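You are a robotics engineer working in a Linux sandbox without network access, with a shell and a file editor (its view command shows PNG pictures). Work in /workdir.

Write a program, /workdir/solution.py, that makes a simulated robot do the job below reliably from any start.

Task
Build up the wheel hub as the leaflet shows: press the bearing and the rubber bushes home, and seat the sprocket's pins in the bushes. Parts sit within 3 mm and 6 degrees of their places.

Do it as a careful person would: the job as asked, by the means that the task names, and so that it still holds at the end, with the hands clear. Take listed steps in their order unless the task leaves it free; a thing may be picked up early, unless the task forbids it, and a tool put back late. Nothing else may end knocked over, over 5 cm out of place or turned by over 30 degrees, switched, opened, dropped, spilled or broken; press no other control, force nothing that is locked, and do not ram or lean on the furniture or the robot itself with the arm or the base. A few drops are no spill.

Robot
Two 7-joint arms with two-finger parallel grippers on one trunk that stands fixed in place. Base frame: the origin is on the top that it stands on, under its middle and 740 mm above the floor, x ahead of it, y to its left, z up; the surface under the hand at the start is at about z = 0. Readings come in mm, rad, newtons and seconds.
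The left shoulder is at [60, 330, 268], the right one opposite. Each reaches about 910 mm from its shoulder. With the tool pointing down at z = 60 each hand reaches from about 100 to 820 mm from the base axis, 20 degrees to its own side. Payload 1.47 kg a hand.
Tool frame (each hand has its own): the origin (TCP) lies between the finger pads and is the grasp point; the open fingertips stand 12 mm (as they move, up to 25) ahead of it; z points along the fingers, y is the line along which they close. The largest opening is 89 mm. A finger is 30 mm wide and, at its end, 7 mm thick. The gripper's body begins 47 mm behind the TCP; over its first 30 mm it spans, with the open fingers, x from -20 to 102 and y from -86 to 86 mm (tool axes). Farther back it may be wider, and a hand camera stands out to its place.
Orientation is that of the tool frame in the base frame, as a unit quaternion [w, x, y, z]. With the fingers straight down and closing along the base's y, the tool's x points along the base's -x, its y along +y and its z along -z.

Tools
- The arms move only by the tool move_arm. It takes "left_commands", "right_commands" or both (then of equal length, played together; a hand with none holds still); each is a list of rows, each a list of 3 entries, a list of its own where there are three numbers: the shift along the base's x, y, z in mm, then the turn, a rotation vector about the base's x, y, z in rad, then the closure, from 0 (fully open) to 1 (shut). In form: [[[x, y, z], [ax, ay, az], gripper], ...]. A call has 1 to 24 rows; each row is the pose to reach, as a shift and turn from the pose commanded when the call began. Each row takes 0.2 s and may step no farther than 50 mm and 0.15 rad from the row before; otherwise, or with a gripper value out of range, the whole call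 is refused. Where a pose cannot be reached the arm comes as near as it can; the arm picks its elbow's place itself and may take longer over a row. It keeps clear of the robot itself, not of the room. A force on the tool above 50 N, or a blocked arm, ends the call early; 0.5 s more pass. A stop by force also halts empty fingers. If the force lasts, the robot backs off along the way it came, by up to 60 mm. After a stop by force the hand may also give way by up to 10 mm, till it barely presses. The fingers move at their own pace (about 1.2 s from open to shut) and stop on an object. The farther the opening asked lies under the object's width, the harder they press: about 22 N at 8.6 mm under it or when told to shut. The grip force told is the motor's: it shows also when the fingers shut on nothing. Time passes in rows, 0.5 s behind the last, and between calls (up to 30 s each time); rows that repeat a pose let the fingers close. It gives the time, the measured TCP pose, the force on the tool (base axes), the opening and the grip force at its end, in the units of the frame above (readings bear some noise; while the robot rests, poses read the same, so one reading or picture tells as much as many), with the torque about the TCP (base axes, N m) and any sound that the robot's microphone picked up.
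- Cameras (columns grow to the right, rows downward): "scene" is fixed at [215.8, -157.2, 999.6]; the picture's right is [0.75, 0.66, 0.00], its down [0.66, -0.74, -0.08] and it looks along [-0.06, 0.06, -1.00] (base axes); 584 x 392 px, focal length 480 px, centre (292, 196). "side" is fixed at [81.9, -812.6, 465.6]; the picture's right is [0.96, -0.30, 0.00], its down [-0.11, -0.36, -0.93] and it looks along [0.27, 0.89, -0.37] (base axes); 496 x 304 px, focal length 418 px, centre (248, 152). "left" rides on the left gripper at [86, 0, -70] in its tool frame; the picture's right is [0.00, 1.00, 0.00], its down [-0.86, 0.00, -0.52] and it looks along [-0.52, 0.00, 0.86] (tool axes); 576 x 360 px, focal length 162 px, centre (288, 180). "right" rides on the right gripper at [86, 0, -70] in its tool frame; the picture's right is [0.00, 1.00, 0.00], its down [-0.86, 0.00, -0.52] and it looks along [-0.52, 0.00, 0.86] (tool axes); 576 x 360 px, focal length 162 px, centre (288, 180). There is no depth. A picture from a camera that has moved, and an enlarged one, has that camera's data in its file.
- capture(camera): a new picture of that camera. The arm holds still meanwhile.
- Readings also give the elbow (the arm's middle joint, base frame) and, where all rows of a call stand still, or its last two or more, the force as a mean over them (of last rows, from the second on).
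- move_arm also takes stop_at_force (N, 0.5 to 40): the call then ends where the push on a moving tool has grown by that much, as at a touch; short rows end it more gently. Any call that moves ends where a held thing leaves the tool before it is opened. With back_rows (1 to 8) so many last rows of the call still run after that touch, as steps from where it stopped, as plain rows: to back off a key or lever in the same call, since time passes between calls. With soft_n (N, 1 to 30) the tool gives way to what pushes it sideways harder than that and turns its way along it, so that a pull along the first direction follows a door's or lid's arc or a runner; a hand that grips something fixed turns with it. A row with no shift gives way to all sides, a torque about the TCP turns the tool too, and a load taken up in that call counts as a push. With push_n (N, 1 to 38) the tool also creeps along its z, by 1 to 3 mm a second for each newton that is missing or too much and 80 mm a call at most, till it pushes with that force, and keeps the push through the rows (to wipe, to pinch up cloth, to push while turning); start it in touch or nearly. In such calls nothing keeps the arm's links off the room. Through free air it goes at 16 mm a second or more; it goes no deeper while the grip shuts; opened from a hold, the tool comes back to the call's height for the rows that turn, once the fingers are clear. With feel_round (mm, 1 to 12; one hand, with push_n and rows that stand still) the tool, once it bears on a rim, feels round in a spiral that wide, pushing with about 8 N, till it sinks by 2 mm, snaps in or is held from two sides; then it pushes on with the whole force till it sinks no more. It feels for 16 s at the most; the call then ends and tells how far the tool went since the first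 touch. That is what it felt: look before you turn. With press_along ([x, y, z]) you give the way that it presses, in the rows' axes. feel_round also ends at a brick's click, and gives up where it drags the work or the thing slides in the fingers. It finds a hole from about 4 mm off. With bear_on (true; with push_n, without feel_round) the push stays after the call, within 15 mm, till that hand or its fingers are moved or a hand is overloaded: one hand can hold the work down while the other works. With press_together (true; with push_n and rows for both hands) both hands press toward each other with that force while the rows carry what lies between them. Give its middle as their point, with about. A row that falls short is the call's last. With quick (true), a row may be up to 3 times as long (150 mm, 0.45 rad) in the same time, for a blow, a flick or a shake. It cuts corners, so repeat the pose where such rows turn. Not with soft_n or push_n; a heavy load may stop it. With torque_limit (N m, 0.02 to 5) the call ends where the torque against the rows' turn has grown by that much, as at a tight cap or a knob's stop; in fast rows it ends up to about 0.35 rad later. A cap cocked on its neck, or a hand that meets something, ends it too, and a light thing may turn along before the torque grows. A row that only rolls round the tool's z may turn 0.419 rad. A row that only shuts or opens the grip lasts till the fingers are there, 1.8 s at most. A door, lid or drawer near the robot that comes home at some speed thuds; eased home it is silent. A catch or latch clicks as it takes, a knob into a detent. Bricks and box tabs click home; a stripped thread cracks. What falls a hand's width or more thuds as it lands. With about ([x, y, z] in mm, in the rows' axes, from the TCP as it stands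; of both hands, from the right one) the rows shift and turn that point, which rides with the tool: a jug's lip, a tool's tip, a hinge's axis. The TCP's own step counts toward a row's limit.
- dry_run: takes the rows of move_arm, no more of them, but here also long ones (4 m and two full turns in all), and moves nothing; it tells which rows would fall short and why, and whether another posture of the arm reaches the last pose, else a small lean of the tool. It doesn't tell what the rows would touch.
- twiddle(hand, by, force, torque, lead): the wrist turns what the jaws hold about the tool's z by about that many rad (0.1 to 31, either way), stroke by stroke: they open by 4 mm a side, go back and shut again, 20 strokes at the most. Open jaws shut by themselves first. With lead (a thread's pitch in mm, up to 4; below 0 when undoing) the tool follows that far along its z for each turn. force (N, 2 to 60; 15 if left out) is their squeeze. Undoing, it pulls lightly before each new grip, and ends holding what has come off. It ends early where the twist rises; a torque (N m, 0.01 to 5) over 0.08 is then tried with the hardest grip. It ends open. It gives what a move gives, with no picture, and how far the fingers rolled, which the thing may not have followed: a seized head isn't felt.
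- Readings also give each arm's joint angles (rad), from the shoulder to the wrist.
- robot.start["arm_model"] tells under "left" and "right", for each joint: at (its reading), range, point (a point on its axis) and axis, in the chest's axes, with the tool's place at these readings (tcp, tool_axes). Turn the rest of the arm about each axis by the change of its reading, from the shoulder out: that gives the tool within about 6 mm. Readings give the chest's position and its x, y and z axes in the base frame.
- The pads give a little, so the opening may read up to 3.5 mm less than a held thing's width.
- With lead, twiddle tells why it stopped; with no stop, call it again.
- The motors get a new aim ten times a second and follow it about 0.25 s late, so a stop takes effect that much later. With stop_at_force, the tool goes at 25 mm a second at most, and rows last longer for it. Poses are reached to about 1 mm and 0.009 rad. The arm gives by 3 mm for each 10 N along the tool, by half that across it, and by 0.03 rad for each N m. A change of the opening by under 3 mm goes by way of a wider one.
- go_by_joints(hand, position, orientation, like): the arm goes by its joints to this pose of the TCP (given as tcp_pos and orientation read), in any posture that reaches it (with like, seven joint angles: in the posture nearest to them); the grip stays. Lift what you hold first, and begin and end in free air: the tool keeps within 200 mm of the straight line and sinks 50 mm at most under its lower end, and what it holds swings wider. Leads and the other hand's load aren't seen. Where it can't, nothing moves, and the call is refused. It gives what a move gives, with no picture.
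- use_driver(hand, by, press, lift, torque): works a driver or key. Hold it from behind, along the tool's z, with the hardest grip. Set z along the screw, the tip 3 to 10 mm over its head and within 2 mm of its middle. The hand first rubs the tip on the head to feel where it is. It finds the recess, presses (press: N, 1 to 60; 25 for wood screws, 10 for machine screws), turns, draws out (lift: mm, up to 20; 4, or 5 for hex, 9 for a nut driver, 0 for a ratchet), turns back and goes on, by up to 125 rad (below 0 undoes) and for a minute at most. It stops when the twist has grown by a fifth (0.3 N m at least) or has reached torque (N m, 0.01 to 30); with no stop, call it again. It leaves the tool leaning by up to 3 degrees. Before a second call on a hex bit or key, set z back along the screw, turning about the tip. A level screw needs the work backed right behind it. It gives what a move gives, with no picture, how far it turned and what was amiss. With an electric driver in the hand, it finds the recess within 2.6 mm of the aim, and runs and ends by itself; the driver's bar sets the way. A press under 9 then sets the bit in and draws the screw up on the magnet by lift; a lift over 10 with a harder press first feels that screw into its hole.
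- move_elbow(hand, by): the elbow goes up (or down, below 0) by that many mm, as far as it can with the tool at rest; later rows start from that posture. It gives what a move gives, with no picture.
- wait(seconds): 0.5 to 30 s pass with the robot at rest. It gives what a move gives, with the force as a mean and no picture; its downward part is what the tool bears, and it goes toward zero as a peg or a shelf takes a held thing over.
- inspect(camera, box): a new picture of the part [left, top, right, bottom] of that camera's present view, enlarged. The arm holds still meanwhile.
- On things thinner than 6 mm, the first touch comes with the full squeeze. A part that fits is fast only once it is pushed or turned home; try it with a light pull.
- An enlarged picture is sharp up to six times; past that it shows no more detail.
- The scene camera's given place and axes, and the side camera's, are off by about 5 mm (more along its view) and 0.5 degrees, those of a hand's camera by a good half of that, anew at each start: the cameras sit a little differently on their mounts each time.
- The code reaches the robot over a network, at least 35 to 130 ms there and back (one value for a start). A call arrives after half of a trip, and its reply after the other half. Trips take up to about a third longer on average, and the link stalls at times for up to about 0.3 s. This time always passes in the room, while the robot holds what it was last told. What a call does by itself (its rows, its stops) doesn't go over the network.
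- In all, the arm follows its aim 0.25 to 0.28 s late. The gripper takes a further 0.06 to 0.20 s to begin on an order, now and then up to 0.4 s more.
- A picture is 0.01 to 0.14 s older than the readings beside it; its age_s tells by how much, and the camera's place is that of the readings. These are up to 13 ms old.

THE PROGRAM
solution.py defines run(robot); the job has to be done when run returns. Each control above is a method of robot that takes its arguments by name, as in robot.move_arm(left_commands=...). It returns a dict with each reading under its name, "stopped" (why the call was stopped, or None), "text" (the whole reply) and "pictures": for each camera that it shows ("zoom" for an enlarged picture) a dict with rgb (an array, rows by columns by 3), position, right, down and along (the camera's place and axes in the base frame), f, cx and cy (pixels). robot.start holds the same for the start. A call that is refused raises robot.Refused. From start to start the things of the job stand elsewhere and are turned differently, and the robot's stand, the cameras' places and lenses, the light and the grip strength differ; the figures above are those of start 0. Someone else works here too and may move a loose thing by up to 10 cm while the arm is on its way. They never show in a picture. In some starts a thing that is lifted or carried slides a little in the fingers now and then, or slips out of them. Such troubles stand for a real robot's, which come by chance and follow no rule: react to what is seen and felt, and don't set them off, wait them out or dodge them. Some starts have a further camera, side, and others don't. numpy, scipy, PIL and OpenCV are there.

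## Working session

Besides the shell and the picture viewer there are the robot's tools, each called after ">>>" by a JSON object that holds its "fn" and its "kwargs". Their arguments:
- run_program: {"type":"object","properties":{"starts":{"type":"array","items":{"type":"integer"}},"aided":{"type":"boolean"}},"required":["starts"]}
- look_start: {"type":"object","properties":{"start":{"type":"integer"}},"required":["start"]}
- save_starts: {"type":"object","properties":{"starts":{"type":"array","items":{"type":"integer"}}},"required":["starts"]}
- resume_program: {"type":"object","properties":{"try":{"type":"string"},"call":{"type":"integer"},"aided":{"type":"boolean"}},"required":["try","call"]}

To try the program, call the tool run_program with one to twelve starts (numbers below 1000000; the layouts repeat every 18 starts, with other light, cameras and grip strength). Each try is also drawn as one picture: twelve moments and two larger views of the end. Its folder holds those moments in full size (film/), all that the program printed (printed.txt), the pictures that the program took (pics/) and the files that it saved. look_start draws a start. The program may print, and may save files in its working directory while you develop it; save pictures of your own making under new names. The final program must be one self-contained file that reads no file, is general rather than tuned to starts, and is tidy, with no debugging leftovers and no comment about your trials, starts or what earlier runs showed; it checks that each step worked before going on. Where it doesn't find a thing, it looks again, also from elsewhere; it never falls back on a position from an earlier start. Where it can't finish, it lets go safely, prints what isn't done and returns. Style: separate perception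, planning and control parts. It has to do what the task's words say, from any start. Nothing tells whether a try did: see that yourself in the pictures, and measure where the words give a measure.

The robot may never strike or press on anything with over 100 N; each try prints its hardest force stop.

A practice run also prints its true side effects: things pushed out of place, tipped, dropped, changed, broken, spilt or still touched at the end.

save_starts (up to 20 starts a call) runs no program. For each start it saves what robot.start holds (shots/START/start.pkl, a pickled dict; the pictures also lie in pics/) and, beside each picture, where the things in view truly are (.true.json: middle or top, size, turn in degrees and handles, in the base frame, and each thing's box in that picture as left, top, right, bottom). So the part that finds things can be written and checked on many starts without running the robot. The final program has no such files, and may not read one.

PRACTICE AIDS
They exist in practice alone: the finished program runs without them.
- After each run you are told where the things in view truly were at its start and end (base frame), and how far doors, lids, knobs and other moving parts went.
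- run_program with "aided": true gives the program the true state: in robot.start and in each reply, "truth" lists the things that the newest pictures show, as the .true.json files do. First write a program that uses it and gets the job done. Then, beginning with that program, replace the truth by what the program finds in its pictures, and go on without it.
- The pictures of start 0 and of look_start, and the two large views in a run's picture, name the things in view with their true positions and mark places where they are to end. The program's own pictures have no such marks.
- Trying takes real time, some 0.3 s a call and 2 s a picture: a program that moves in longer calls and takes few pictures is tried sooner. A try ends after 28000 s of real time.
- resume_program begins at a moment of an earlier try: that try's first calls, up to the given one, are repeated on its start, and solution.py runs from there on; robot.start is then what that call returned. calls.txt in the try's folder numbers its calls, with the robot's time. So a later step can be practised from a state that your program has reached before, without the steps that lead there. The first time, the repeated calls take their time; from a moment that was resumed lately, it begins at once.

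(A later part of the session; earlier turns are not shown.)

```bash
cd /workdir; cat src/g_job.py
```

```text
# ======================================================================================
# Control: the job
# ======================================================================================

STEPS = ["tube", "bearing", "bush", "bush", "bush", "bush", "sprocket"]     # the leaflet's order
ATTEMPTS = 8
DOWNWARD = (0.236, 0.0, 0.764, 0.528)       # the piece of a hand camera's view that is under it
BENCH = Grid((-90, -520), (540, 400), 2.0)


class Job:
    def __init__(self, robot):
        self.arms = Arms(robot)
        self.scene = Scene()
        self.surveys = 0
        self.hand = None        # the hand that is at work, while the other is parked
        self.way = None         # the way that is being tried
        self.clue = None        # where a part was lost

    # ---- getting about

    def rise(self, hand):
        """Out of the work and up to the safe height."""
        aim = self.arms.aim(hand)
        if aim.p[2] < SAFE_HEIGHT - 5:
            clear = aim.back(40) if abs(aim.tilt) > 0.1 else aim
            self.arms.follow({hand: trace(hand, [aim, clear, clear.at(SAFE_HEIGHT)])}, rest=0)

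    def fly(self, goals):
        """Both hands, or one, at the safe height."""
        paths = {hand: trace(hand, [self.arms.aim(hand), goal.within_roll(hand)]) for hand, goal in goals.items()}
        if self.arms.follow(paths, rest=3):
            raise Setback("an arm was stopped on its way")

    def park(self, hand):
        """Out to its side, where the arm has room to take its natural posture again."""
        self.rise(hand)
        self.fly({hand: parking(hand)})
        if self.arms.wound_up(hand):
            self.arms.unwind(hand, parking(hand).pose)
        self.arms.lift_elbow(hand)

    def take_over(self, hand):
        if hand != self.hand:
            self.park(OTHER[hand])
            self.hand = hand
        if self.arms.wound_up(hand) and not self.arms.load[hand]:
            self.park(hand)

    def travel(self, hand, goal, opening=None):
        load = self.arms.load[hand]
        if opening is not None:
            self.arms.opening[hand] = opening
        gap = load.width if load else max(self.arms.opening[hand], self.arms.gap(hand))
        corners = route(self.scene, hand, self.arms.aim(hand), goal, gap, load)
        if self.arms.follow({hand: trace(hand, corners, 25.0 if load else 40.0)}, rest=3):
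            raise Setback(f"the {hand} arm was stopped on its way")
        if np.linalg.norm(self.arms.pose(hand).p - goal.p) > 15:
            raise Setback(f"the {hand} arm fell short")

    def first_in_reach(self, ways):
        """The first of the ways that its arm can go; the hand at work is preferred a little."""
        ways = sorted(ways, key=lambda way: way.cost + (0.3 * abs(way.aim.yaw - self.arms.aim(way.hand).yaw)
                                                        if way.hand == self.hand else 1.0))
        for hand in dict.fromkeys(way.hand for way in ways):
            self.take_over(hand)
            for way in [way for way in ways if way.hand == hand][:12]:
                corners = route(self.scene, hand, self.arms.aim(hand), way.aim.back(STANDOFF), way.gap, self.arms.load[hand])
                if self.arms.reaches(hand, [*corners, way.aim]):
                    self.way = way
                    return way
                self.scene.failures.append(way)
        return None

    # ---- looking

    def survey(self):
        """Look over the whole bench with both hands; each time from a little elsewhere."""
        arms, scene = self.arms, self.scene
        shift = [(0, 0, 0), (-30, 60, 30), (40, -20, 60), (0, 140, 60)][self.surveys % 4]
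        self.surveys += 1
        self.hand = None
        for hand in HANDS:
            self.rise(hand)
            arms.opening[hand] = FULL_GAP
            if arms.wound_up(hand):
                self.park(hand)
        stereo = []
        for group in survey_stations(shift):
            shots = []
            for goals in group:
                self.fly(goals)
                if not shots:
                    for hand in HANDS:
                        arms.lift_elbow(hand)
                    self.fly(goals)
                shots.append([arms.picture(hand, DOWNWARD) for hand in HANDS])
            stereo += [(middle, [first, last]) for first, middle, last in zip(*shots)]
        views = [view for reference, partners in stereo for view in (reference, *partners)]
        clouds = [(reference, raised_points(reference, partners)) for reference, partners in stereo]
        scene.loose = []
        if not self.locate_hub(views, BENCH) and not scene.hub:
            raise Setback("the hub wasn't found")
        scene.map_obstacles(clouds)
        for hand in HANDS:
            if not arms.mount[hand].measured:
                self.calibrate(hand)
        found = scene.doubted(find_parts(views, BENCH, scene.assembly()))
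        scene.loose = [part for part in found if part.score > LEAST_SCORE[part.kind]]
        scene.map_obstacles(clouds)
        return views

    def locate_hub(self, views, grid):
        """Search pictures for the hub; what sits in it tells which way it is turned."""
        hub = find_flat(views, grid, "hub")
        if hub:
            turns = [Pose(hub.p, turn(k * QUARTER * UP) @ hub.pose.R) for k in range(4)]
            fits = [fit(views, [Part("hub", pose), *carried(self.scene.seated, pose)]) for pose in turns]
            self.scene.hub = best_of(fits)
        return bool(hub)

    def see_hub(self, hand):
        """Measure the hub from where the hand is; gives the picture, or None if the hub isn't there."""
        arms, scene = self.arms, self.scene
        load = arms.load[hand]
        view = arms.look(hand, at_height(scene.hub.p, HUB_TOP), 66)
        others = [load.at(view.tool)] if load else []
        play = ON_TABLE if view.mount.measured else (30, 30, 10, 0.02, 0.02, 0.3)
        hub = fit([view], slide_onto([view], scene.assembly(), 12, others=others), play, others=others, reaches=(5, 2.5, 1.2, 0.7))
        if hub.score < 0.6:
            return None
        scene.hub = standing("hub", hub.p, hub.pose.yaw, score=hub.score)
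        return view

    def seek_hub(self, hand):
        """The hub has been moved: look about from higher up."""
        place, views = self.scene.hub.p, []
        for height in (215, 260):
            ways = cheapest(lookouts(self.scene, hand, place, height), self.arms.aim(hand))
            self.travel(hand, ways[0].aim if ways else self.arms.aim(hand).at(height))
            views.append(self.arms.picture(hand, (0.17, 0.0, 0.83, 0.66)))
        if not self.locate_hub(views, Grid(place - 190, place + 190, 2.0)):
            self.scene.loose = []
            raise Setback("the hub isn't where it was")

    def calibrate(self, hand):
        """Find how the hand's camera sits, from pictures of the hub taken all round it."""
        arms, scene = self.arms, self.scene
        self.take_over(hand)
        for _ in range(3):
            views = []
            for way in lookouts_round(scene, hand, scene.hub.p):
                self.travel(hand, way.aim, FULL_GAP)
                views.append(self.see_hub(hand))
                if not views[-1]:
                    self.seek_hub(hand)
                    break
            if views and all(views):
                mount = arms.mount[hand]
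                hub = fit(views, scene.assembly(), mount=mount, reaches=(7, 5, 3, 2, 1.2, 0.7))
                if min(fit([view], [hub], reaches=()).score for view in views) > 0.6:
                    scene.hub, mount.measured = hub, True
                    return
                mount.offset = np.zeros(6)
        raise Setback(f"the {hand} camera couldn't be calibrated")

    def see_load(self, hand):
        """Measure how the part sits in the fingers."""
        arms = self.arms
        load = arms.load[hand]
        view = arms.look(hand, load.at(arms.pose(hand)).p, SIZE[load.kind][0] + 14)
        part = fit_in_hand(view, load.at(view.tool))
        if part.score < 0.35:
            raise Setback(f"the {load.kind} can't be made out in the hand")
        arms.load[hand] = held(part, view.tool)

    def sits(self, hand, slot):
        """Whether a picture shows the part in its place."""
        home = self.scene.in_hub(slot)
        return is_seated([self.arms.look(hand, at_height(home.p, home.top), SIZE[home.kind][0] + 14)], home)

    def look_round(self, place, span):
        """Pictures of a place from three sides, by the hand that gets there best."""
        tours = filter(None, (lookouts_round(self.scene, hand, place, 1.3 * span) for hand in HANDS))
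        views = []
        for way in min(tours, key=lambda tour: sum(way.cost for way in tour) + (tour[0].hand != self.hand), default=()):
            self.take_over(way.hand)
            self.travel(way.hand, way.aim, FULL_GAP)
            views.append(self.arms.look(way.hand, at_height(place, 25), span - 12))
        return views

    def examine(self, kind, place):
        """Look closely for a part near a place, whatever its pose."""
        scene, views = self.scene, []
        span = 2 * SIZE[kind][0] / 3 + 100
        for _ in range(2):
            views += self.look_round(place, span)
            if views and apart(place, scene.hub.p) < 60:
                scene.hub = settle(views, scene.hub, 8) or scene.hub
                scene.seated += [slot for slot in scene.free_slots(kind) if is_seated(views, scene.in_hub(slot))]
            if not scene.lacks(kind):
                return
            strays = find_strays(views, Grid(place - span, place + span, 1.5), kind, scene.parts(), scene.clear, [place])
            part = credible(views, best_of(strays))
            if not part:
                scene.searched.append(place)
                return
            if apart(part.p, place) < 45:
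                break
            place = part.p
        scene.add(part)

    def gather(self, kind):
        """Find the parts of a kind: where one was lost, then those that stand on the table, then any that have fallen."""
        scene, clue, self.clue = self.scene, self.clue, None
        if clue is not None:
            self.examine(kind, clue)
            if not scene.lacks(kind):
                return
        views = self.survey()
        if scene.lacks(kind):
            strays = scene.doubted(find_strays(views, BENCH, kind, scene.parts(), scene.clear))[:3]
            for suspect in sorted(strays + [replace(scene.hub, score=0.5)], key=lambda part: -part.score):
                if scene.lacks(kind):
                    self.examine(kind, suspect.p)

    # ---- handling

    def choose(self, kind):
        """The part to take next: one that has fallen, else the nearest to the hand at work."""
        return max(self.scene.stock(kind), default=None,
                   key=lambda part: (part.fallen or part.foot > 3, SIDE[self.hand or "left"] * part.p[1]))

    def pick(self, part, slot):
        """Take a loose part."""
        arms, scene = self.arms, self.scene
        way = self.first_in_reach(rescues(scene, part) if part.fallen else grasps(scene, part, scene.in_hub(slot)))
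        if not way:
            scene.loose.remove(part)
            scene.searched.append(part.p)
            raise Setback(f"neither hand can take the {part.kind}")
        hand = way.hand
        self.travel(hand, way.aim.back(STANDOFF), way.gap)
        view = arms.look(hand, part.p, SIZE[part.kind][0] + 22)
        scene.loose.remove(part)
        seen = confirm(view, part, scene.parts())
        if not seen:
            raise Setback(f"the {part.kind} isn't where it was", part.p)
        scene.loose.append(seen)
        if seen.kind != part.kind:
            raise Setback(f"what was taken for a {part.kind} is a {seen.kind}")
        aim = Aim.of(seen.pose @ part.pose.inverse() @ way.aim.pose)
        arms.settle(hand, aim.back(STANDOFF - 15).pose, 1.0)
        if arms.feel_to(hand, aim.pose, 6):
            arms.line(hand, aim.back(STANDOFF).pose)
            raise Setback(f"the fingers met something on their way to the {part.kind}")
        arms.settle(hand, aim.pose, 1.0)
        load = held(seen, arms.pose(hand))
        arms.fingers(hand, 0.0)
        scene.loose.remove(seen)
        if abs(arms.gap(hand) - load.width + 0.5) > 2.5:
            arms.fingers(hand, way.gap)
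            arms.line(hand, aim.back(STANDOFF).pose)
            raise Setback(f"the fingers didn't close on the {part.kind}", part.p)
        arms.load[hand] = Load(part.kind, Pose(load.pose.p * [1, 0, 1], load.pose.R))
        arms.line(hand, aim.back(STANDOFF).pose, 15.0, rest=0)

    def put_down(self, hand):
        """Put the held part on a free spot of the table; gives it as it was let go."""
        arms, scene = self.arms, self.scene
        load = arms.load[hand]
        way = self.first_in_reach(depositings(scene, hand, load, arms.aim(hand)))
        if not way:
            raise Setback(f"there is no room to put the {load.kind} down")
        aim = way.aim
        self.travel(hand, aim.at(aim.p[2] + 25))
        arms.feel_to(hand, aim.at(aim.p[2] + 4).pose, 4)
        arms.feel_to(hand, aim.at(aim.p[2] - 1.5).pose, 2.5, step=1.0)
        part = load.at(arms.pose(hand))
        arms.load[hand] = None
        arms.fingers(hand, way.gap)
        arms.line(hand, aim.back(STANDOFF).pose, 15.0, rest=0)
        return part

    def set_aside(self, hand):
        """Put the held part down so that it can be taken anew."""
        part = self.put_down(hand)
        if part.fallen:
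            self.clue = part.p
        else:
            self.scene.loose.append(standing(part.kind, part.p, part.pose.yaw, score=1.0))

    def hover(self, hand, slot):
        """Bring the held part over its place in the hub and measure both; tells whether the hand can put it there."""
        arms, scene = self.arms, self.scene
        for _ in range(3):
            load, home = arms.load[hand], scene.in_hub(slot)
            yaws = ALL_YAWS
            if load.kind == "sprocket":
                yaws = home.pose.yaw - load.at(Aim(home.p, 0.0, load.tilt).pose).pose.yaw + QUARTER * np.arange(4)
            way = self.first_in_reach(placings(scene, load, home, [hand], yaws))
            if not way:
                return False
            aim = load.aim(home.p + (max(RIM[load.kind], HUB_TOP) + 28 - home.foot) * UP, way.aim.yaw, way.aim.tilt)
            self.travel(hand, past_load(aim, scene.hub) if load.kind == "sprocket" else aim)
            if not self.see_hub(hand):
                self.seek_hub(hand)
            elif apart(scene.in_hub(slot).p, home.p) < 15:
                if load.kind == "sprocket":
                    self.travel(hand, aim)
                self.see_load(hand)
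                return fits_in(arms.load[hand])
        raise Setback("the hub couldn't be measured")

    def insert(self, hand, slot):
        """Lower the held part into its place as far as the fingers allow."""
        arms, scene = self.arms, self.scene
        load, home = arms.load[hand], scene.in_hub(slot)
        kind = load.kind
        lined_up = line_up(arms.pose(hand), load, home)

        def with_foot_at(z):
            return lined_up.shifted((z - home.foot) * UP)

        def foot():
            return load.at(arms.pose(hand)).foot

        deepest = max(home.foot, HUB_TOP + 1.5 - load.overhang(lined_up))
        entered = min(RIM[kind] - 1.5, max(deepest + 2.5, RIM[kind] - 6))
        over = max(RIM[kind], HUB_TOP)
        arms.settle(hand, with_foot_at(over + 6))
        goal = with_foot_at(deepest - 3 * (kind == "sprocket"))
        for _ in range(3):
            touched = arms.feel_to(hand, goal, 3, step=2.0)
            if foot() < entered and not (touched and kind == "bearing"):
                break
            arms.ease_in(hand)
            if foot() < entered:
                break
            goal = Pose(at_height(arms.pose(hand).p, goal.p[2]), goal.R)
        else:
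            arms.bear_down(hand, 4, feel_round=3)
        if foot() > entered or not (touched if kind == "sprocket" else self.in_line(hand, slot)):
            arms.line(hand, arms.pose(hand).shifted((over + 28 - foot()) * UP), 10.0)
            raise Setback(f"the {kind} didn't go in")

    def in_line(self, hand, slot):
        """Whether pictures show the hub's hole round the held part, and the bearing not cocked in it."""
        if not self.see_hub(hand):
            return False
        if slot.kind == "bearing":
            self.see_load(hand)
        part = self.arms.load[hand].at(self.arms.pose(hand))
        return apart(self.scene.in_hub(slot).p, part.p) < 3 and part.pose.lean < 0.07

    def let_go(self, hand):
        arms = self.arms
        load, arms.load[hand] = arms.load[hand], None
        arms.fingers(hand, load.width + 12)
        arms.line(hand, arms.pose(hand).shifted(40 * UP), 15.0, rest=0)

    def bring(self, kind, index):
        """Fetch a part and leave it in its place in the hub."""
        arms, scene = self.arms, self.scene
        for _ in range(5):
            if not any(arms.load.values()):
                if not scene.hub or scene.lacks(kind):
                    self.gather(kind)
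                if len(scene.seated) > index:
                    return
                if not self.choose(kind):
                    raise Setback(f"no {kind} was found")
                self.pick(self.choose(kind), scene.free_slots(kind)[0])
            hand, slot = self.hand, scene.free_slots(kind)[0]
            if self.hover(hand, slot):
                self.insert(hand, slot)
                self.let_go(hand)
                if not self.sits(hand, slot):
                    raise Setback(f"the {kind} isn't seen in its place", scene.in_hub(slot).p)
                scene.seated.append(slot)
                return
            self.set_aside(hand)
        raise Setback(f"the {kind} couldn't be brought to the hub")

    def press_home(self, slot):
        """Press on a part with the shut fingertips; tells whether its top then is where it belongs."""
        arms = self.arms
        home = self.scene.in_hub(slot)
        way = self.first_in_reach(pressings(self.scene, home))
        if not way:
            raise Setback(f"neither hand can press on the {home.kind}")
        hand, aim = way.hand, way.aim
        self.travel(hand, aim.at(aim.p[2] + 34), 0.0)
        arms.fingers(hand, 0.0)
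        arms.settle(hand, aim.at(aim.p[2] + 18).pose, 1.0)
        touched = arms.feel_to(hand, aim.at(aim.p[2] - 4).pose, 4, step=2.0)
        proud = lowest_tip(arms.pose(hand), 0) - home.top
        for force in (15, 15, 28) if touched else ():
            arms.feel_to(hand, aim.at(aim.p[2] + max(proud - 20, -3 - force / 2)).pose, force, step=1.0)
            proud = lowest_tip(arms.pose(hand), 0) - home.top
            if proud < 1.0:
                break
        arms.line(hand, aim.at(aim.p[2] + 45).pose, 15.0)
        return touched and proud < 1.8 and self.sits(hand, slot)

    def do_step(self, index):
        kind, seated = STEPS[index], self.scene.seated
        if len(seated) <= index:
            self.bring(kind, index)
        if kind != "tube" and not self.press_home(seated[index]):
            raise Setback(f"the {kind} isn't home", self.scene.in_hub(seated.pop(index)).p)

    def withdraw(self):
        """Put down whatever is held, and take the hands clear."""
        for hand in HANDS:
            if self.arms.load[hand]:
                self.put_down(hand)
            self.rise(hand)

    def persist(self, action, *arguments):
        """Try something till it works, each time by another way if there is one; tells whether it did."""
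        for _ in range(ATTEMPTS):
            self.way = None
            try:
                action(*arguments)
                return True
            except Setback as setback:
                print(f"Setback: {setback}")
                self.scene.failures += filter(None, [self.way])
                self.clue = setback.place
        return False


def run(robot):
    job = Job(robot)
    done = 0
    while done < len(STEPS) and job.persist(job.do_step, done):
        done += 1
    job.persist(job.withdraw)
    print("Not done: " + ", ".join(STEPS[done:]) if STEPS[done:] else "The hub is built up.")
```

```bash
cd /workdir; cp dev/ed.py /tmp/ed.py; cat dev/ed.py dev/tr.sh dev/ctx.sh; cat dev/shim.py; cat dev/drop.py; ls runs | tail -12
```

```text
def sub(p,a,b,n=1):
    s=open(p).read(); assert s.count(a)>=1,(p,a[:60]); assert n==0 or s.count(a)==n,(p,a[:60],s.count(a)); open(p,'w').write(s.replace(a,b))
def between(p,a,b,new):
    s=open(p).read(); i=s.index(a); j=s.index(b,i) if b else len(s); open(p,'w').write(s[:i]+new+s[j:])
A,B,C,D,P,F,G=[f'/workdir/src/{n}.py' for n in 'a_head b_view c_fit d_find e_plan f_arms g_job'.split()]
#!/bin/bash
# tr.sh RUN from,to [width] [exclude]: compact trace
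sed -n "${2}p" runs/$1/trace.txt | grep -v "route\|inspect\|first_in\|travel\|move_elbow${4:+\\|$4}" | sed -E 's/ cpu[0-9.]+//; s/^ +/ /; s/stopped in row ([0-9]+) \((left|right) hand\): /S\1:/; s/the force on the tool changed.*/touch/; s/ j7 [-0-9.]+ el[-0-9,.]+//g; s/, .press_along.: \[0, 0, -1\]//; s/  +/ /g; s/stop_at_force/saf/; s/ yaw[0-9.]+ s/ s/g; s/\.0([],])/\1/g' | cut -c1-${3:-200}
#!/bin/bash
# ctx.sh RUN PATTERN BEFORE AFTER [width]
grep -B${3:-6} -A${4:-1} -E "$2" runs/$1/trace.txt | sed -E 's/ cpu[0-9.]+//; s/^ +/ /; s/stopped in row ([0-9]+) \((left|right) hand\): /S\1:/; s/the force on the tool changed by as much as was asked; the commanded pose now lies[^{]*/touch /; s/ j7 [-0-9.]+ el[-0-9,.]+//; s/, .press_along.: \[0, 0, -1\]//; s/  +/ /g; s/stop_at_force/saf/' | cut -c1-${5:-230}
# ---- development trace
import time as _time, pickle as _pickle, traceback as _tb
np.set_printoptions(precision=1, suppress=True, linewidth=200)
_T = {'log': [], 'truth': [], 'depth': 0, 'views': [], 'n': 0}
_NAME = {'wheel hub': 'hub', 'spacer tube': 'tube', 'wheel bearing': 'bearing', 'rubber bush': 'bush', 'sprocket': 'sprocket'}
def _log(*a):
    _T['log'].append('  ' * _T['depth'] + ' '.join(str(x) for x in a))
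def _s(x):
    if isinstance(x, Part):
        t = [t for t in _T['truth'] if _NAME.get(t['name']) == x.kind]
        e = ''
        if t:
            t = min(t, key=lambda t: np.linalg.norm(t['centre'] - x.p))
            e = f" true{t['centre']} tilt{t['tilt']}" + (f" yaw{(t['yaw'] + 45) % 90:.0f}" if x.kind in HOLES else '')
        return f"<{x.kind} {x.p} lean{np.degrees(x.pose.lean):.1f} yaw{np.degrees(x.pose.yaw) % 90:.1f} s{x.score:.2f}{e}>"
    if isinstance(x, Aim): return f"Aim({x.p} {np.degrees(x.yaw):.0f} {np.degrees(x.tilt):.0f})"
    if isinstance(x, Way): return f'Way({x.cost:.1f} {x.hand} {_s(x.aim)} {x.gap:.0f})'
    if isinstance(x, list) and x and isinstance(x[0], Way): return f'{len(x)} ways'
    if isinstance(x, Pose): return f"Pose({x.p})"
    if isinstance(x, list) and x and isinstance(x[0], View): return f'{len(x)} views'
    if isinstance(x, (list, tuple)): return '[' + ', '.join(_s(v) for v in x) + ']'
    if isinstance(x, View): return 'View'
    if isinstance(x, float): return f'{x:.1f}'
    return str(x)[:60]
class _Robot:
    def __init__(s, r): s._r = r; s.start = r.start; s.Refused = r.Refused
    def __getattr__(s, name):
        f = getattr(s._r, name)
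        def call(**kw):
            _T['n'] += 1
            r = f(**kw)
            if r.get('truth') and r.get('pictures'): _T['truth'] = r['truth']
            if name == 'move_arm':
                o = {k: v for k, v in kw.items() if 'commands' not in k}
                hs = [h for h in HANDS if h + '_commands' in kw]
                _log(f"#{_T['n']} t{r['t']}", len(kw[hs[0] + '_commands']), o or '', *[f"{h[0]} {np.array(r[h + '_tcp_pos'])} F{np.array(r[h + '_contact_force'])} gap{r[h + '_finger_gap']} j7 {r[h + '_joint angles'][6]:.1f} el{r[h + '_elbow'][2]:.0f},{r[h + '_joint angles'][2]:.1f}" for h in hs],
                     str(r['stopped'] or '')[:150], *[f'{k[:30]}:{str(v)[:110]}' for k, v in r.items() if not k.startswith(('left_', 'right_', 'chest', 'stop')) and 'joints allow' not in k and k not in ('t', 'text', 'truth', 'pictures')])
            elif name == 'dry_run':
                if 'every row' not in r['text']: _log(f"#{_T['n']} dry", r['text'][:200].replace('\n', ' '))
            elif name == 'go_by_joints': _log(f"#{_T['n']} t{r['t']}", name, kw['hand'], r[kw['hand'] + '_joint angles'], r[kw['hand'] + '_tcp_pos'], r['stopped'])
            elif name == 'move_elbow': _log(f"#{_T['n']} t{r['t']}", name, kw, r[kw['hand'] + '_joint angles'], r[kw['hand'] + '_elbow'], r[kw['hand'] + '_tcp_pos'], r['stopped'])
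            else: _log(f"#{_T['n']}", name, *kw.values())
            return r
        return call
def _trace(owner, name, after=None):
    f = owner[name] if isinstance(owner, dict) else getattr(owner, name)
    def g(*a, **k):
        _log(name, *[_s(x) for x in a[0 if isinstance(owner, dict) else 1:] if not isinstance(x, (Scene, Grid, list)) and not callable(x)])
        _T['depth'] += 1; t0 = _time.process_time()
        try:
            r = f(*a, **k)
            if r is not None or after: _log('->', _s(r), after(*a) if after else '', f'cpu{_time.process_time() - t0:.1f}')
            return r
        except Exception as e:
            _log('!!', repr(e)); raise
        finally: _T['depth'] -= 1
    if isinstance(owner, dict): owner[name] = g
    else: setattr(owner, name, g)
_after = {'see_hub': lambda j, *a: _s(j.scene.hub), 'survey': lambda j: _s(j.scene.parts()),
          'calibrate': lambda j, h: f'{j.arms.mount[h].offset[:3]} {np.degrees(j.arms.mount[h].offset[3:])} ' + _s(j.scene.hub),
          'see_load': lambda j, h, *a: f'inhand {j.arms.load[h].pose.p}' if j.arms.load[h] else ''}
for _n, _f in list(vars(Job).items()):
    if callable(_f) and not _n.startswith('_') and _n not in ('choose', 'rise', 'fly', 'persist', 'take_over', 'park'): _trace(Job, _n, _after.get(_n))
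for _n in ('confirm', 'fit_in_hand', 'find_strays', 'is_seated'):
    if _n in globals(): _trace(globals(), _n)
_route = route
def route(*a):
    c = _route(*a); _log('route', len(c), f'z{c[2].p[2]:.0f}'); return c
_picture = Arms.picture
def _pic(self, hand, box):
    v = _picture(self, hand, box)
    ok, jpg = cv2.imencode('.png', v.rgb.astype('uint8')[..., ::-1])
    l = self.load[hand]
    _T['views'].append(dict(n=_T['n'], hand=hand, png=jpg, given=(v.given.p, v.given.R), f=v.f, centre=v.centre, tool=(v.tool.p, v.tool.R), gap=self.gap(hand),
                            scene=_T['scene'](), truth=_T['truth'], load=l and (l.kind, l.pose.p, l.pose.R)))
    _T['arms'] = self
    return v
Arms.picture = _pic
_init = Job.__init__
def _init2(self, robot):
    _init(self, robot); _T['job'] = self
    _T['scene'] = lambda: [(p.kind, p.p, p.pose.R) for p in self.scene.parts()]
Job.__init__ = _init2
_run = run
def run(robot):
    _T['truth'] = robot.start.get('truth', [])
    try:
        _run(_Robot(robot))
    except Exception:
        print(_tb.format_exc()[-900:])
    finally:
        open('trace.txt', 'w').write('\n'.join(_T['log']))
        _pickle.dump(dict(views=_T['views'], mounts={h: m.offset for h, m in _T['arms'].mount.items()}), open('views.pkl', 'wb'))
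# ---- practice only: let each part go once on its way
_D = {'done': set(), 'at': None, 'rng': None}
_DROP = dict(share={'tube': .5, 'bearing': .6, 'bush': .3, 'sprocket': 1.0}, near=(15, 120))
_send = Arms.send
def _send2(self, commands, **options):
    job = _T['job']; hand = job.hand; load = hand and self.load[hand]
    if _D['rng'] is None: _D['rng'] = np.random.default_rng(int(abs(self.robot.start['left_tcp_pos'][0] * 1000 + self.robot.start['pictures']['left']['rgb'].sum())))
    key = len(job.scene.seated)
    if not load: _D['at'] = None
    elif key not in _D['done']:
        _D['done'].add(key)
        if _D['rng'].random() < _DROP['share'][load.kind]: _D['at'] = _D['rng'].uniform(*_DROP['near']) + 30 * (load.kind == 'bush')
    if load and _D['at'] and not options and hand in commands:
        rows = commands[hand]; now = self.pose(hand)
        ds = [apart(load.at(Pose(now.p + r[0], turn(r[1]) @ now.R)).p, job.scene.hub.p) for r in rows]
        k = next((max(0, i - 1) for i, d in enumerate(ds) if d < _D['at']), 99)
        if k < len(rows):
            _D['at'] = None
            rows = rows[:k + 2] + [rows[min(k + 1, len(rows) - 1)]] * 3
            rows = [[a, b, g if i < k else 1 - (load.width + 14) / 89] for i, (a, b, g) in enumerate(rows)]
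            before = self.pose(hand); p = load.at(Pose(before.p + rows[min(k + 2, len(rows) - 1)][0], before.R)).p
            self.reading = self.robot.move_arm(**{hand + '_commands': rows[:24]})
            self.reading = self.robot.move_arm(**{hand + '_commands': [[[0, 0, 0], [0, 0, 0], 1.0]] * 2})
            _log('TESTDROP', load.kind, p, f'hubdist {apart(p, job.scene.hub.p):.0f}')
            self.load[hand] = None
            raise Setback(f'test drop of {load.kind} at z{p[2]:.0f}, {apart(p, job.scene.hub.p):.0f} from hub', load.at(self.pose(hand)).p)
    return _send(self, commands, **options)
Arms.send = _send2
014_start0
014_start8
015_start10
015_start11
015_start12
015_start14
015_start15
015_start9
016_start19
016_start20
016_start21
016_start23
```

```bash
cd /workdir; for r in 015_start9 015_start12; do grep -A9 -E "^ *insert" runs/$r/trace.txt | grep -E "insert|saf|stop_at|push_n" | sed -E 's/ cpu[0-9.]+//; s/^ +/ /; s/stopped in row ([0-9]+) \((left|right) hand\): /S\1:/; s/the force on the tool changed.*/touch/; s/ j7 [-0-9.]+ el[-0-9,.]+//g; s/, .press_along.: \[0, 0, -1\]//; s/  +/ /g; s/stop_at_force/saf/' | cut -c1-130; done; grep -n "!!" runs/016_start23/trace.txt | awk -F'!!' '{print $1, $2}' | sed -E 's/ +/ /g' | awk '!s[$3$4$5$6$7$8 int($1/8)]++' | cut -c1-120 | head -50
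```

```text
 insert right <tube [0. 0. 1.] lean0.0 yaw0.0 s0.00 true[196.0, -9.0, 101.0] tilt0>
 #62 t110.6 15 {'saf': 3} r [193.3 -8.5 84.9] F[-0.2 0.1 -0.5] gap18.0 
 insert right <bearing [ 0. 0. 23.] lean0.0 yaw0.0 s0.00 true[193.0, -10.0, 89.0] tilt0>
 #81 t133.2 6 {'saf': 3} r [194.7 -8.1 84.1] F[-1.2 -0.1 0.9] gap31.3 S6:touch
 #82 t134.8 5 {'push_n': 3.5} r [194.6 -8.2 83.7] F[-0.3 -0.3 0. ] gap31.3 
 #83 t141.7 5 {'push_n': 4, 'feel_round': 3} r [194.5 -8.8 80.9] F[ 0.9 -0.5 0.8] gap31.3 S5:it sank and bears again, or is held f
 insert right <bush [38. 0. 23.] lean0.0 yaw0.0 s0.00 true[86.0, 92.0, 11.0] tilt0>
 #112 t177.7 9 {'saf': 3} r [225.1 14.6 81.9] F[ 0.1 1.1 -0.1] gap22.1 
 insert right <bush [ 0. 38. 23.] lean0.0 yaw0.0 s0.00 true[86.0, 92.0, 11.0] tilt0>
 #139 t210.8 9 {'saf': 3} r [171.3 21. 83.6] F[-1. 0. -0.2] gap21.3 S9:touch
 insert left <bush [-38. 0. 23.] lean0.0 yaw0.0 s0.00 true[171.0, 20.0, 51.0] tilt0>
 #172 t260.2 9 {'saf': 3} l [167.3 -32.9 91.5] F[-0.5 -0.3 1.4] gap21.8 S5:touch
 #173 t261.8 5 {'push_n': 3.5} l [167.4 -33.1 91.4] F[-0.9 -0.4 4. ] gap21.8 
 #174 t267.2 5 {'push_n': 4, 'feel_round': 3} l [165.9 -32.5 81.6] F[-0.1 -1.2 0.6] gap21.5 S5:it sank and bears again, or is held
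 insert left <bush [ -0. -38. 23.] lean0.0 yaw0.0 s0.00 true[166.0, -33.0, 51.0] tilt0>
 #202 t303.7 9 {'saf': 3} l [219.4 -38.5 88.6] F[-0.2 -0.1 -0.2] gap20.8 S7:touch
 #203 t305.3 5 {'push_n': 3.5} l [219.5 -38.8 85.1] F[-2.5 -0.7 1.4] gap20.8 
 #204 t306.9 5 {'push_n': 3.5} l [219.3 -38.6 81.6] F[-1. 0.8 2.8] gap20.8 
 insert right <sprocket [ 0. 0. 40.] lean0.0 yaw0.0 s0.00 true[196.0, -10.0, 111.0] tilt0 yaw39>
 #235 t353.7 13 {'saf': 3} r [197.3 -8.1 101.5] F[-0.4 -1.1 -2.7] gap41.0 S12:touch
 insert left <tube [0. 0. 1.] lean0.0 yaw0.0 s0.00 true[264.0, -25.0, 101.0] tilt0>
 #65 t120.0 15 {'saf': 3} l [264.1 -24.2 82.3] F[-0.4 0.1 -0.8] gap17.7 
 insert left <bearing [ 0. 0. 23.] lean0.0 yaw0.0 s0.00 true[264.0, -23.0, 90.0] tilt0>
 #85 t143.2 6 {'saf': 3} l [264.2 -24.2 82.4] F[ 1. -0.4 -0.6] gap32.1 
 insert left <bush [38. 0. 23.] lean0.0 yaw0.0 s0.00 true[105.0, 12.0, 11.0] tilt0>
 #112 t176.2 9 {'saf': 3} l [238.3 3.4 89.6] F[ 0.1 -0.8 -0.3] gap21.1 S6:touch
 #113 t177.8 5 {'push_n': 3.5} l [238.4 3.5 82.8] F[-0.3 0.3 -0.8] gap21.1 
 insert left <bush [ 0. 38. 23.] lean0.0 yaw0.0 s0.00 true[105.0, 12.0, 11.0] tilt0>
 #140 t212.4 9 {'saf': 3} l [235.7 -48.8 82.5] F[ 0.6 -1.3 0.2] gap21.3 
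 insert left <bush [-38. 0. 23.] lean0.0 yaw0.0 s0.00 true[105.0, 12.0, 11.0] tilt0>
 #167 t247.1 9 {'saf': 3} l [289.5 -52.5 89.8] F[-0.7 -0.2 0.1] gap20.7 S6:touch
 #168 t248.7 5 {'push_n': 3.5} l [289.8 -52.8 83. ] F[-1.2 -0.6 0. ] gap20.7 
 insert left <bush [ -0. -38. 23.] lean0.0 yaw0.0 s0.00 true[236.0, -50.0, 51.0] tilt0>
 #196 t289.9 9 {'saf': 3} l [292.4 1.5 83. ] F[ 0.6 -0.6 -0.1] gap22.0 
 insert right <sprocket [ 0. 0. 40.] lean0.0 yaw0.0 s0.00 true[265.0, -23.0, 112.0] tilt1 yaw42>
 #227 t335.6 13 {'saf': 3} r [263.4 -24.3 98.2] F[ 0.8 0.1 -2.7] gap40.6 S12:touch
422: Setback('test drop of bush at z95, 74 from hub')
424: Setback('test drop of bush at z95, 74 from hub')
699: Setback("the bush couldn't be brought to the hub")
989: Setback("the bush couldn't be brought to the hub")
1257: Setback("the bush isn't where it was")
1511: Setback("the bush couldn't be brought to the hub")
1512: Setback("the bush couldn't be brought to the hub")
1626: Setback("the bush isn't where it was")
1789: Setback('the right arm fell short')
1792: Setback('the right arm fell short')
2013: Setback('test drop of sprocket at z111, 20 from hub')
2016: Setback('test drop of sprocket at z111, 20 from hub')
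2137: Setback('no sprocket was found')
2249: Setback('no sprocket was found')
2353: Setback('no sprocket was found')
2468: Setback('no sprocket was found')
2585: Setback('no sprocket was found')
2703: Setback('no sprocket was found')
2704: Setback('no sprocket was found')
2820: Setback('no sprocket was found')
```

```bash
cd /workdir; dev/tr.sh 016_start23 425,700 190 "^ *#" | grep -v "see_hub\|is_seated\|lift\|^ -> View" | head -70
```

```text
 !! Setback('test drop of bush at z95, 74 from hub')
do_step 4
 bring bush 4
 gather bush
 examine bush [248. -10.2 95.2]
 look_round [248. -10.2 95.2] 107.3
 -> 3 views 
 find_strays bush
 -> [<bush [204.1 34.7 10.4] lean88.3 s0.70 true[204, 35, 10] tilt90>] 
 look_round [204.1 34.7 10.4] 107.3
 -> 3 views 
 find_strays bush
 -> [<bush [204. 34.8 9.9] lean88.3 s0.70 true[204, 35, 10] tilt90>, <bush [204. 34.8 9.9] lean88.3 s0.70 true[204, 35, 10] tilt90>, <bush [233.3 14.3 14.9] lean87.4 s0.15 true[204, 35, 10] 
 pick <bush [204. 34.8 9.9] lean88.3 s0.70 true[204, 35, 10] tilt90> <bush [-38. 0. 23.] lean0.0 s0.00 true[126, -143, 11] tilt0>
 -> Way(11.3 left Aim([195.9 28.9 28.7] 36 0) 40) 
 confirm View <bush [204. 34.8 9.9] lean88.3 s0.70 true[204, 35, 10] tilt90>
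 -> <bush [203.6 34.5 9.9] lean88.3 s0.71 true[204, 35, 10] tilt90> 
 hover left <bush [-38. 0. 23.] lean0.0 s0.00 true[126, -143, 11] tilt0>
 -> False 
 set_aside left
 put_down left
 -> Way(0.5 left Aim([149.8 30. 30.3] 0 -0) 38) 
 -> <bush [159.9 30.8 10.9] lean88.1 s0.00 true[204, 35, 10] tilt90> 
 gather bush
 examine bush [159.9 30.8 10.9]
 look_round [159.9 30.8 10.9] 107.3
 -> 3 views 
 find_strays bush
 -> [<bush [160.1 30.7 10. ] lean90.0 s0.73 true[160, 31, 10] tilt90>, <bush [160.1 30.7 10. ] lean89.8 s0.73 true[160, 31, 10] tilt90>, <bush [237.1 25.5 13.1] lean70.4 s0.11 true[272, 45, 
 pick <bush [160.1 30.7 10. ] lean90.0 s0.73 true[160, 31, 10] tilt90> <bush [-38. 0. 23.] lean0.0 s0.00 true[160, 31, 10] tilt90>
 -> Way(10.1 left Aim([160.1 30.7 27.2] 0 0) 40) 
 confirm View <bush [160.1 30.7 10. ] lean90.0 s0.73 true[160, 31, 10] tilt90>
 -> <bush [160. 30.6 10. ] lean90.0 s0.83 true[160, 31, 10] tilt90> 
 hover left <bush [-38. 0. 23.] lean0.0 s0.00 true[160, 31, 10] tilt90>
 -> False 
 set_aside left
 put_down left
 -> Way(0.1 left Aim([160.7 30. 28.1] 0 -0) 38) 
 -> <bush [160.2 29.7 9.8] lean89.9 s0.00 true[160, 31, 10] tilt90> 
 gather bush
 examine bush [160.2 29.7 9.8]
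 look_round [160.2 29.7 9.8] 107.3
 -> 3 views 
 find_strays bush
 -> [<bush [160. 29.7 10. ] lean89.8 s0.72 true[160, 30, 10] tilt90>, <bush [160. 29.7 9.9] lean89.4 s0.73 true[160, 30, 10] tilt90>, <bush [ 47.6 -24. 15.1] lean82.3 s0.31 true[160, 30, 10]
 pick <bush [160. 29.7 9.9] lean89.4 s0.73 true[160, 30, 10] tilt90> <bush [-38. 0. 23.] lean0.0 s0.00 true[160, 30, 10] tilt90>
 -> Way(10.1 left Aim([160. 29.7 27.2] 0 0) 40) 
 confirm View <bush [160. 29.7 9.9] lean89.4 s0.73 true[160, 30, 10] tilt90>
 -> <bush [159.5 30. 9.9] lean89.4 s0.83 true[160, 30, 10] tilt90> 
 hover left <bush [-38. 0. 23.] lean0.0 s0.00 true[160, 30, 10] tilt90>
 -> False 
 set_aside left
 put_down left
 -> Way(0.1 left Aim([160.8 30. 28.3] 0 -0) 38) 
 -> <bush [160.4 29.3 9.7] lean89.7 s0.00 true[160, 30, 10] tilt90> 
 gather bush
 examine bush [160.4 29.3 9.7]
 look_round [160.4 29.3 9.7] 107.3
 -> 3 views 
 find_strays bush
 -> [<bush [161. 29.7 9.8] lean89.9 s0.73 true[161, 30, 10] tilt90>, <bush [161. 29.7 9.8] lean89.9 s0.73 true[161, 30, 10] tilt90>, <bush [ 47.4 -24. 15.1] lean77.7 s0.32 true[161, 30, 10] 
 pick <bush [161. 29.7 9.8] lean89.9 s0.73 true[161, 30, 10] tilt90> <bush [-38. 0. 23.] lean0.0 s0.00 true[161, 30, 10] tilt90>
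 -> Way(10.1 left Aim([161. 29.7 27.2] 0 0) 40) 
 confirm View <bush [161. 29.7 9.8] lean89.9 s0.73 true[161, 30, 10] tilt90>
 -> <bush [160.7 29.5 9.8] lean89.9 s0.82 true[161, 30, 10] tilt90> 
 hover left <bush [-38. 0. 23.] lean0.0 s0.00 true[161, 30, 10] tilt90>
 -> False 
 set_aside left
 put_down left
 -> Way(0.1 left Aim([160.1 30. 28.7] 0 0) 38) 
```

```bash
cd /workdir; dev/tr.sh 016_start23 1243,1257 200; echo ....; dev/tr.sh 016_start23 1612,1626 200;  echo ....; sed -n 1775,1790p runs/016_start23/trace.txt | sed -E 's/ +/ /g' | cut -c1-260; echo ....; dev/ctx.sh 016_start19 "neither hand can take" 12 0 200 | head -30
```

```text
 -> 3 views 
 find_strays bush
 -> [<bush [160. 28.4 9.2] lean89.8 s0.75 true[160, 28, 10] tilt90>, <bush [160. 28.4 9.2] lean89.7 s0.75 true[160, 28, 10] tilt90>, <bush [54.3 11.3 11.3] lean67.0 s0.31 true[160, 28, 10] tilt90>, <b
 pick <bush [160. 28.4 9.2] lean89.8 s0.75 true[160, 28, 10] tilt90> <bush [-38. 0. 23.] lean0.0 s0.00 true[160, 28, 10] tilt90>
 -> Way(10.4 left Aim([161.6 34.2 28.7] -105 0) 40) 
 #561 t1243.9 22 l [162. 34.3 108.3] F[-0.5 -0.2 0.4] gap40.4 
 #562 t1245.3 4 l [162.7 33.8 78.9] F[ 0.2 -0.4 0.1] gap40.4 
 confirm View <bush [160. 28.4 9.2] lean89.8 s0.75 true[160, 28, 10] tilt90>
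 !! Setback("the bush isn't where it was")
....
 -> 3 views 
 find_strays bush
 -> [<bush [159.9 44.7 10. ] lean89.0 s0.76 true[160, 45, 10] tilt90>, <bush [159.9 44.7 10.1] lean89.0 s0.76 true[160, 45, 10] tilt90>, <bush [230.4 16.2 15.3] lean67.0 s0.09 true[272, 45, 51] tilt0>
 pick <bush [159.9 44.7 10.1] lean89.0 s0.76 true[160, 45, 10] tilt90> <bush [-38. 0. 23.] lean0.0 s0.00 true[160, 45, 10] tilt90>
 -> Way(11.3 left Aim([159.8 50.6 30.1] -90 -14) 40) 
 #723 t1678.2 22 l [159.4 63.5 77.7] F[-0.8 0.1 -0.4] gap40.2 
 #724 t1679.2 2 l [159.5 63.3 78. ] F[-0.2 0. -0.3] gap40.2 
 confirm View <bush [159.9 44.7 10.1] lean89.0 s0.76 true[160, 45, 10] tilt90>
 !! Setback("the bush isn't where it was")
....
 #793 t1836.3 4 r [196. 83.2 75.3] F[-0.8 0.4 -0.4] gap20.7 j7 0.3 el494,2.1 
 hover right <bush [-38. 0. 23.] lean0.0 yaw0.0 s0.00 true[160.0, 74.0, 10.0] tilt90>
 first_in_reach
 -> False cpu0.0
 set_aside right
 put_down right
 first_in_reach
 route 4 z75
 #794 dry right hand would fall short: row 3, 4, 5 (row 3: the arm would meet the robot's body; short by 15.0 mm and 0.279 rad; another posture of the arm reaches the last pose)
 route 4 z75
 -> Way(5.4 right Aim([165.5 24.6 27.2] 105 -62) 38) cpu0.1
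 travel right Aim([165.5 24.6 52.2] 105 -62)
 route 4 z75
 #796 t1841.7 22 r [171.6 37.2 75.3] F[ 0.1 0.7 -0.1] gap20.7 j7 -2.3 el544,1.3 right hand out of reach, appro:row 15 (row 15: the arm would meet the robot's body; short by 2.0 mm and 0.07 rad)
 !! Setback('the right arm fell short')
 !! Setback('the right arm fell short')
....
 route 4 z130
 #56 t108.4 7 r [289.9 -85.8 129.8] F[ 0. -0.6 0.1] gap31.6 
 #57 t110.0 2 r [289.9 -85.8 129.8] F[-0.1 -0.4 0.1] gap0.1 
 TESTDROP tube [290.7 -84.7 101. ] hubdist 85
 !! Setback('test drop of tube at z101, 85 from hub')
 !! Setback('test drop of tube at z101, 85 from hub')
 !! Setback('test drop of tube at z101, 85 from hub')
 !! Setback('test drop of tube at z101, 85 from hub')
do_step 0
 bring tube 0
 pick <tube [248.6 -83.5 17. ] lean0.0 yaw0.0 s0.61 true[329.0, -105.0, 17.0] tilt0> <tube [0. 0. 1.] lean0.0 yaw0.0 s0.00 true[329.0, -105.0, 17.0] tilt0>
 first_in_reach
 !! Setback('neither hand can take the tube')
 !! Setback('neither hand can take the tube')
 !! Setback('neither hand can take the tube')
```

```bash
cd /workdir; grep -n -m1 -B14 "left arm fell short" runs/016_start21/trace.txt | sed -E 's/ +/ /g' | cut -c1-260
```

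```text
1193- is_seated <sprocket [303.8 -90.4 68. ] lean0.0 yaw67.9 s0.00 true[297.0, -159.0, 50.0] tilt52 yaw51>
1194- -> False cpu0.4
1195- find_strays sprocket
1196- -> [<sprocket [ 283.6 -110.6 84.7] lean36.6 yaw77.5 s0.11 true[297.0, -159.0, 50.0] tilt52 yaw51>, <sprocket [ 347.5 -126.8 24.8] lean3.5 yaw87.1 s0.04 true[297.0, -159.0, 50.0] tilt52 yaw51>, <sprocket [345.6 -89.1 89.3] lean42.2 yaw45.8 s0.08 true[297.
1197- examine sprocket [-75.8 331.2 88.2]
1198- look_round [-75.8 331.2 88.2] 140.0
1199- #548 t1293.0 4 r [253. -77.7 339.5] F[-0.1 1.2 0.3] gap88.7 j7 0.5 el510,0.6 
1200- #549 t1297.0 17 r [ 258.6 -590.9 423.4] F[-0.3 -0.2 0.5] gap88.7 j7 -0.8 el537,-0.5 
1201- #550 t1297.9 move_elbow {'hand': 'right', 'by': 150} [-0.209, -0.529, -0.464, 1.899, -0.237, 1.723, -0.846] [-48.1, -333.0, 543.9] [258.7, -590.8, 423.3] None
1202- travel left Aim([-80.9 311.9 182. ] -285 0) 89.0
1203- route 4 z340
1204- #551 t1302.9 22 l [ 78.1 471.8 340.5] F[ 0.4 -0.3 -0.1] gap88.8 j7 -2.8 el314,-0.3 
1205- #552 t1309.5 22 l [-83.3 313.8 211.5] F[ 0. 0. -0.3] gap88.8 j7 -2.4 el356,0.3 left hand out of reach, approa:row 21 (row 21: the arm would meet the robot's body; short by 28.0 mm and 0.0 rad)
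1206- #553 t1310.4 2 l [-83.3 313.8 211.8] F[0.4 0.8 0.1] gap88.8 j7 -2.4 el356,0.3 
1207: !! Setback('the left arm fell short')
```

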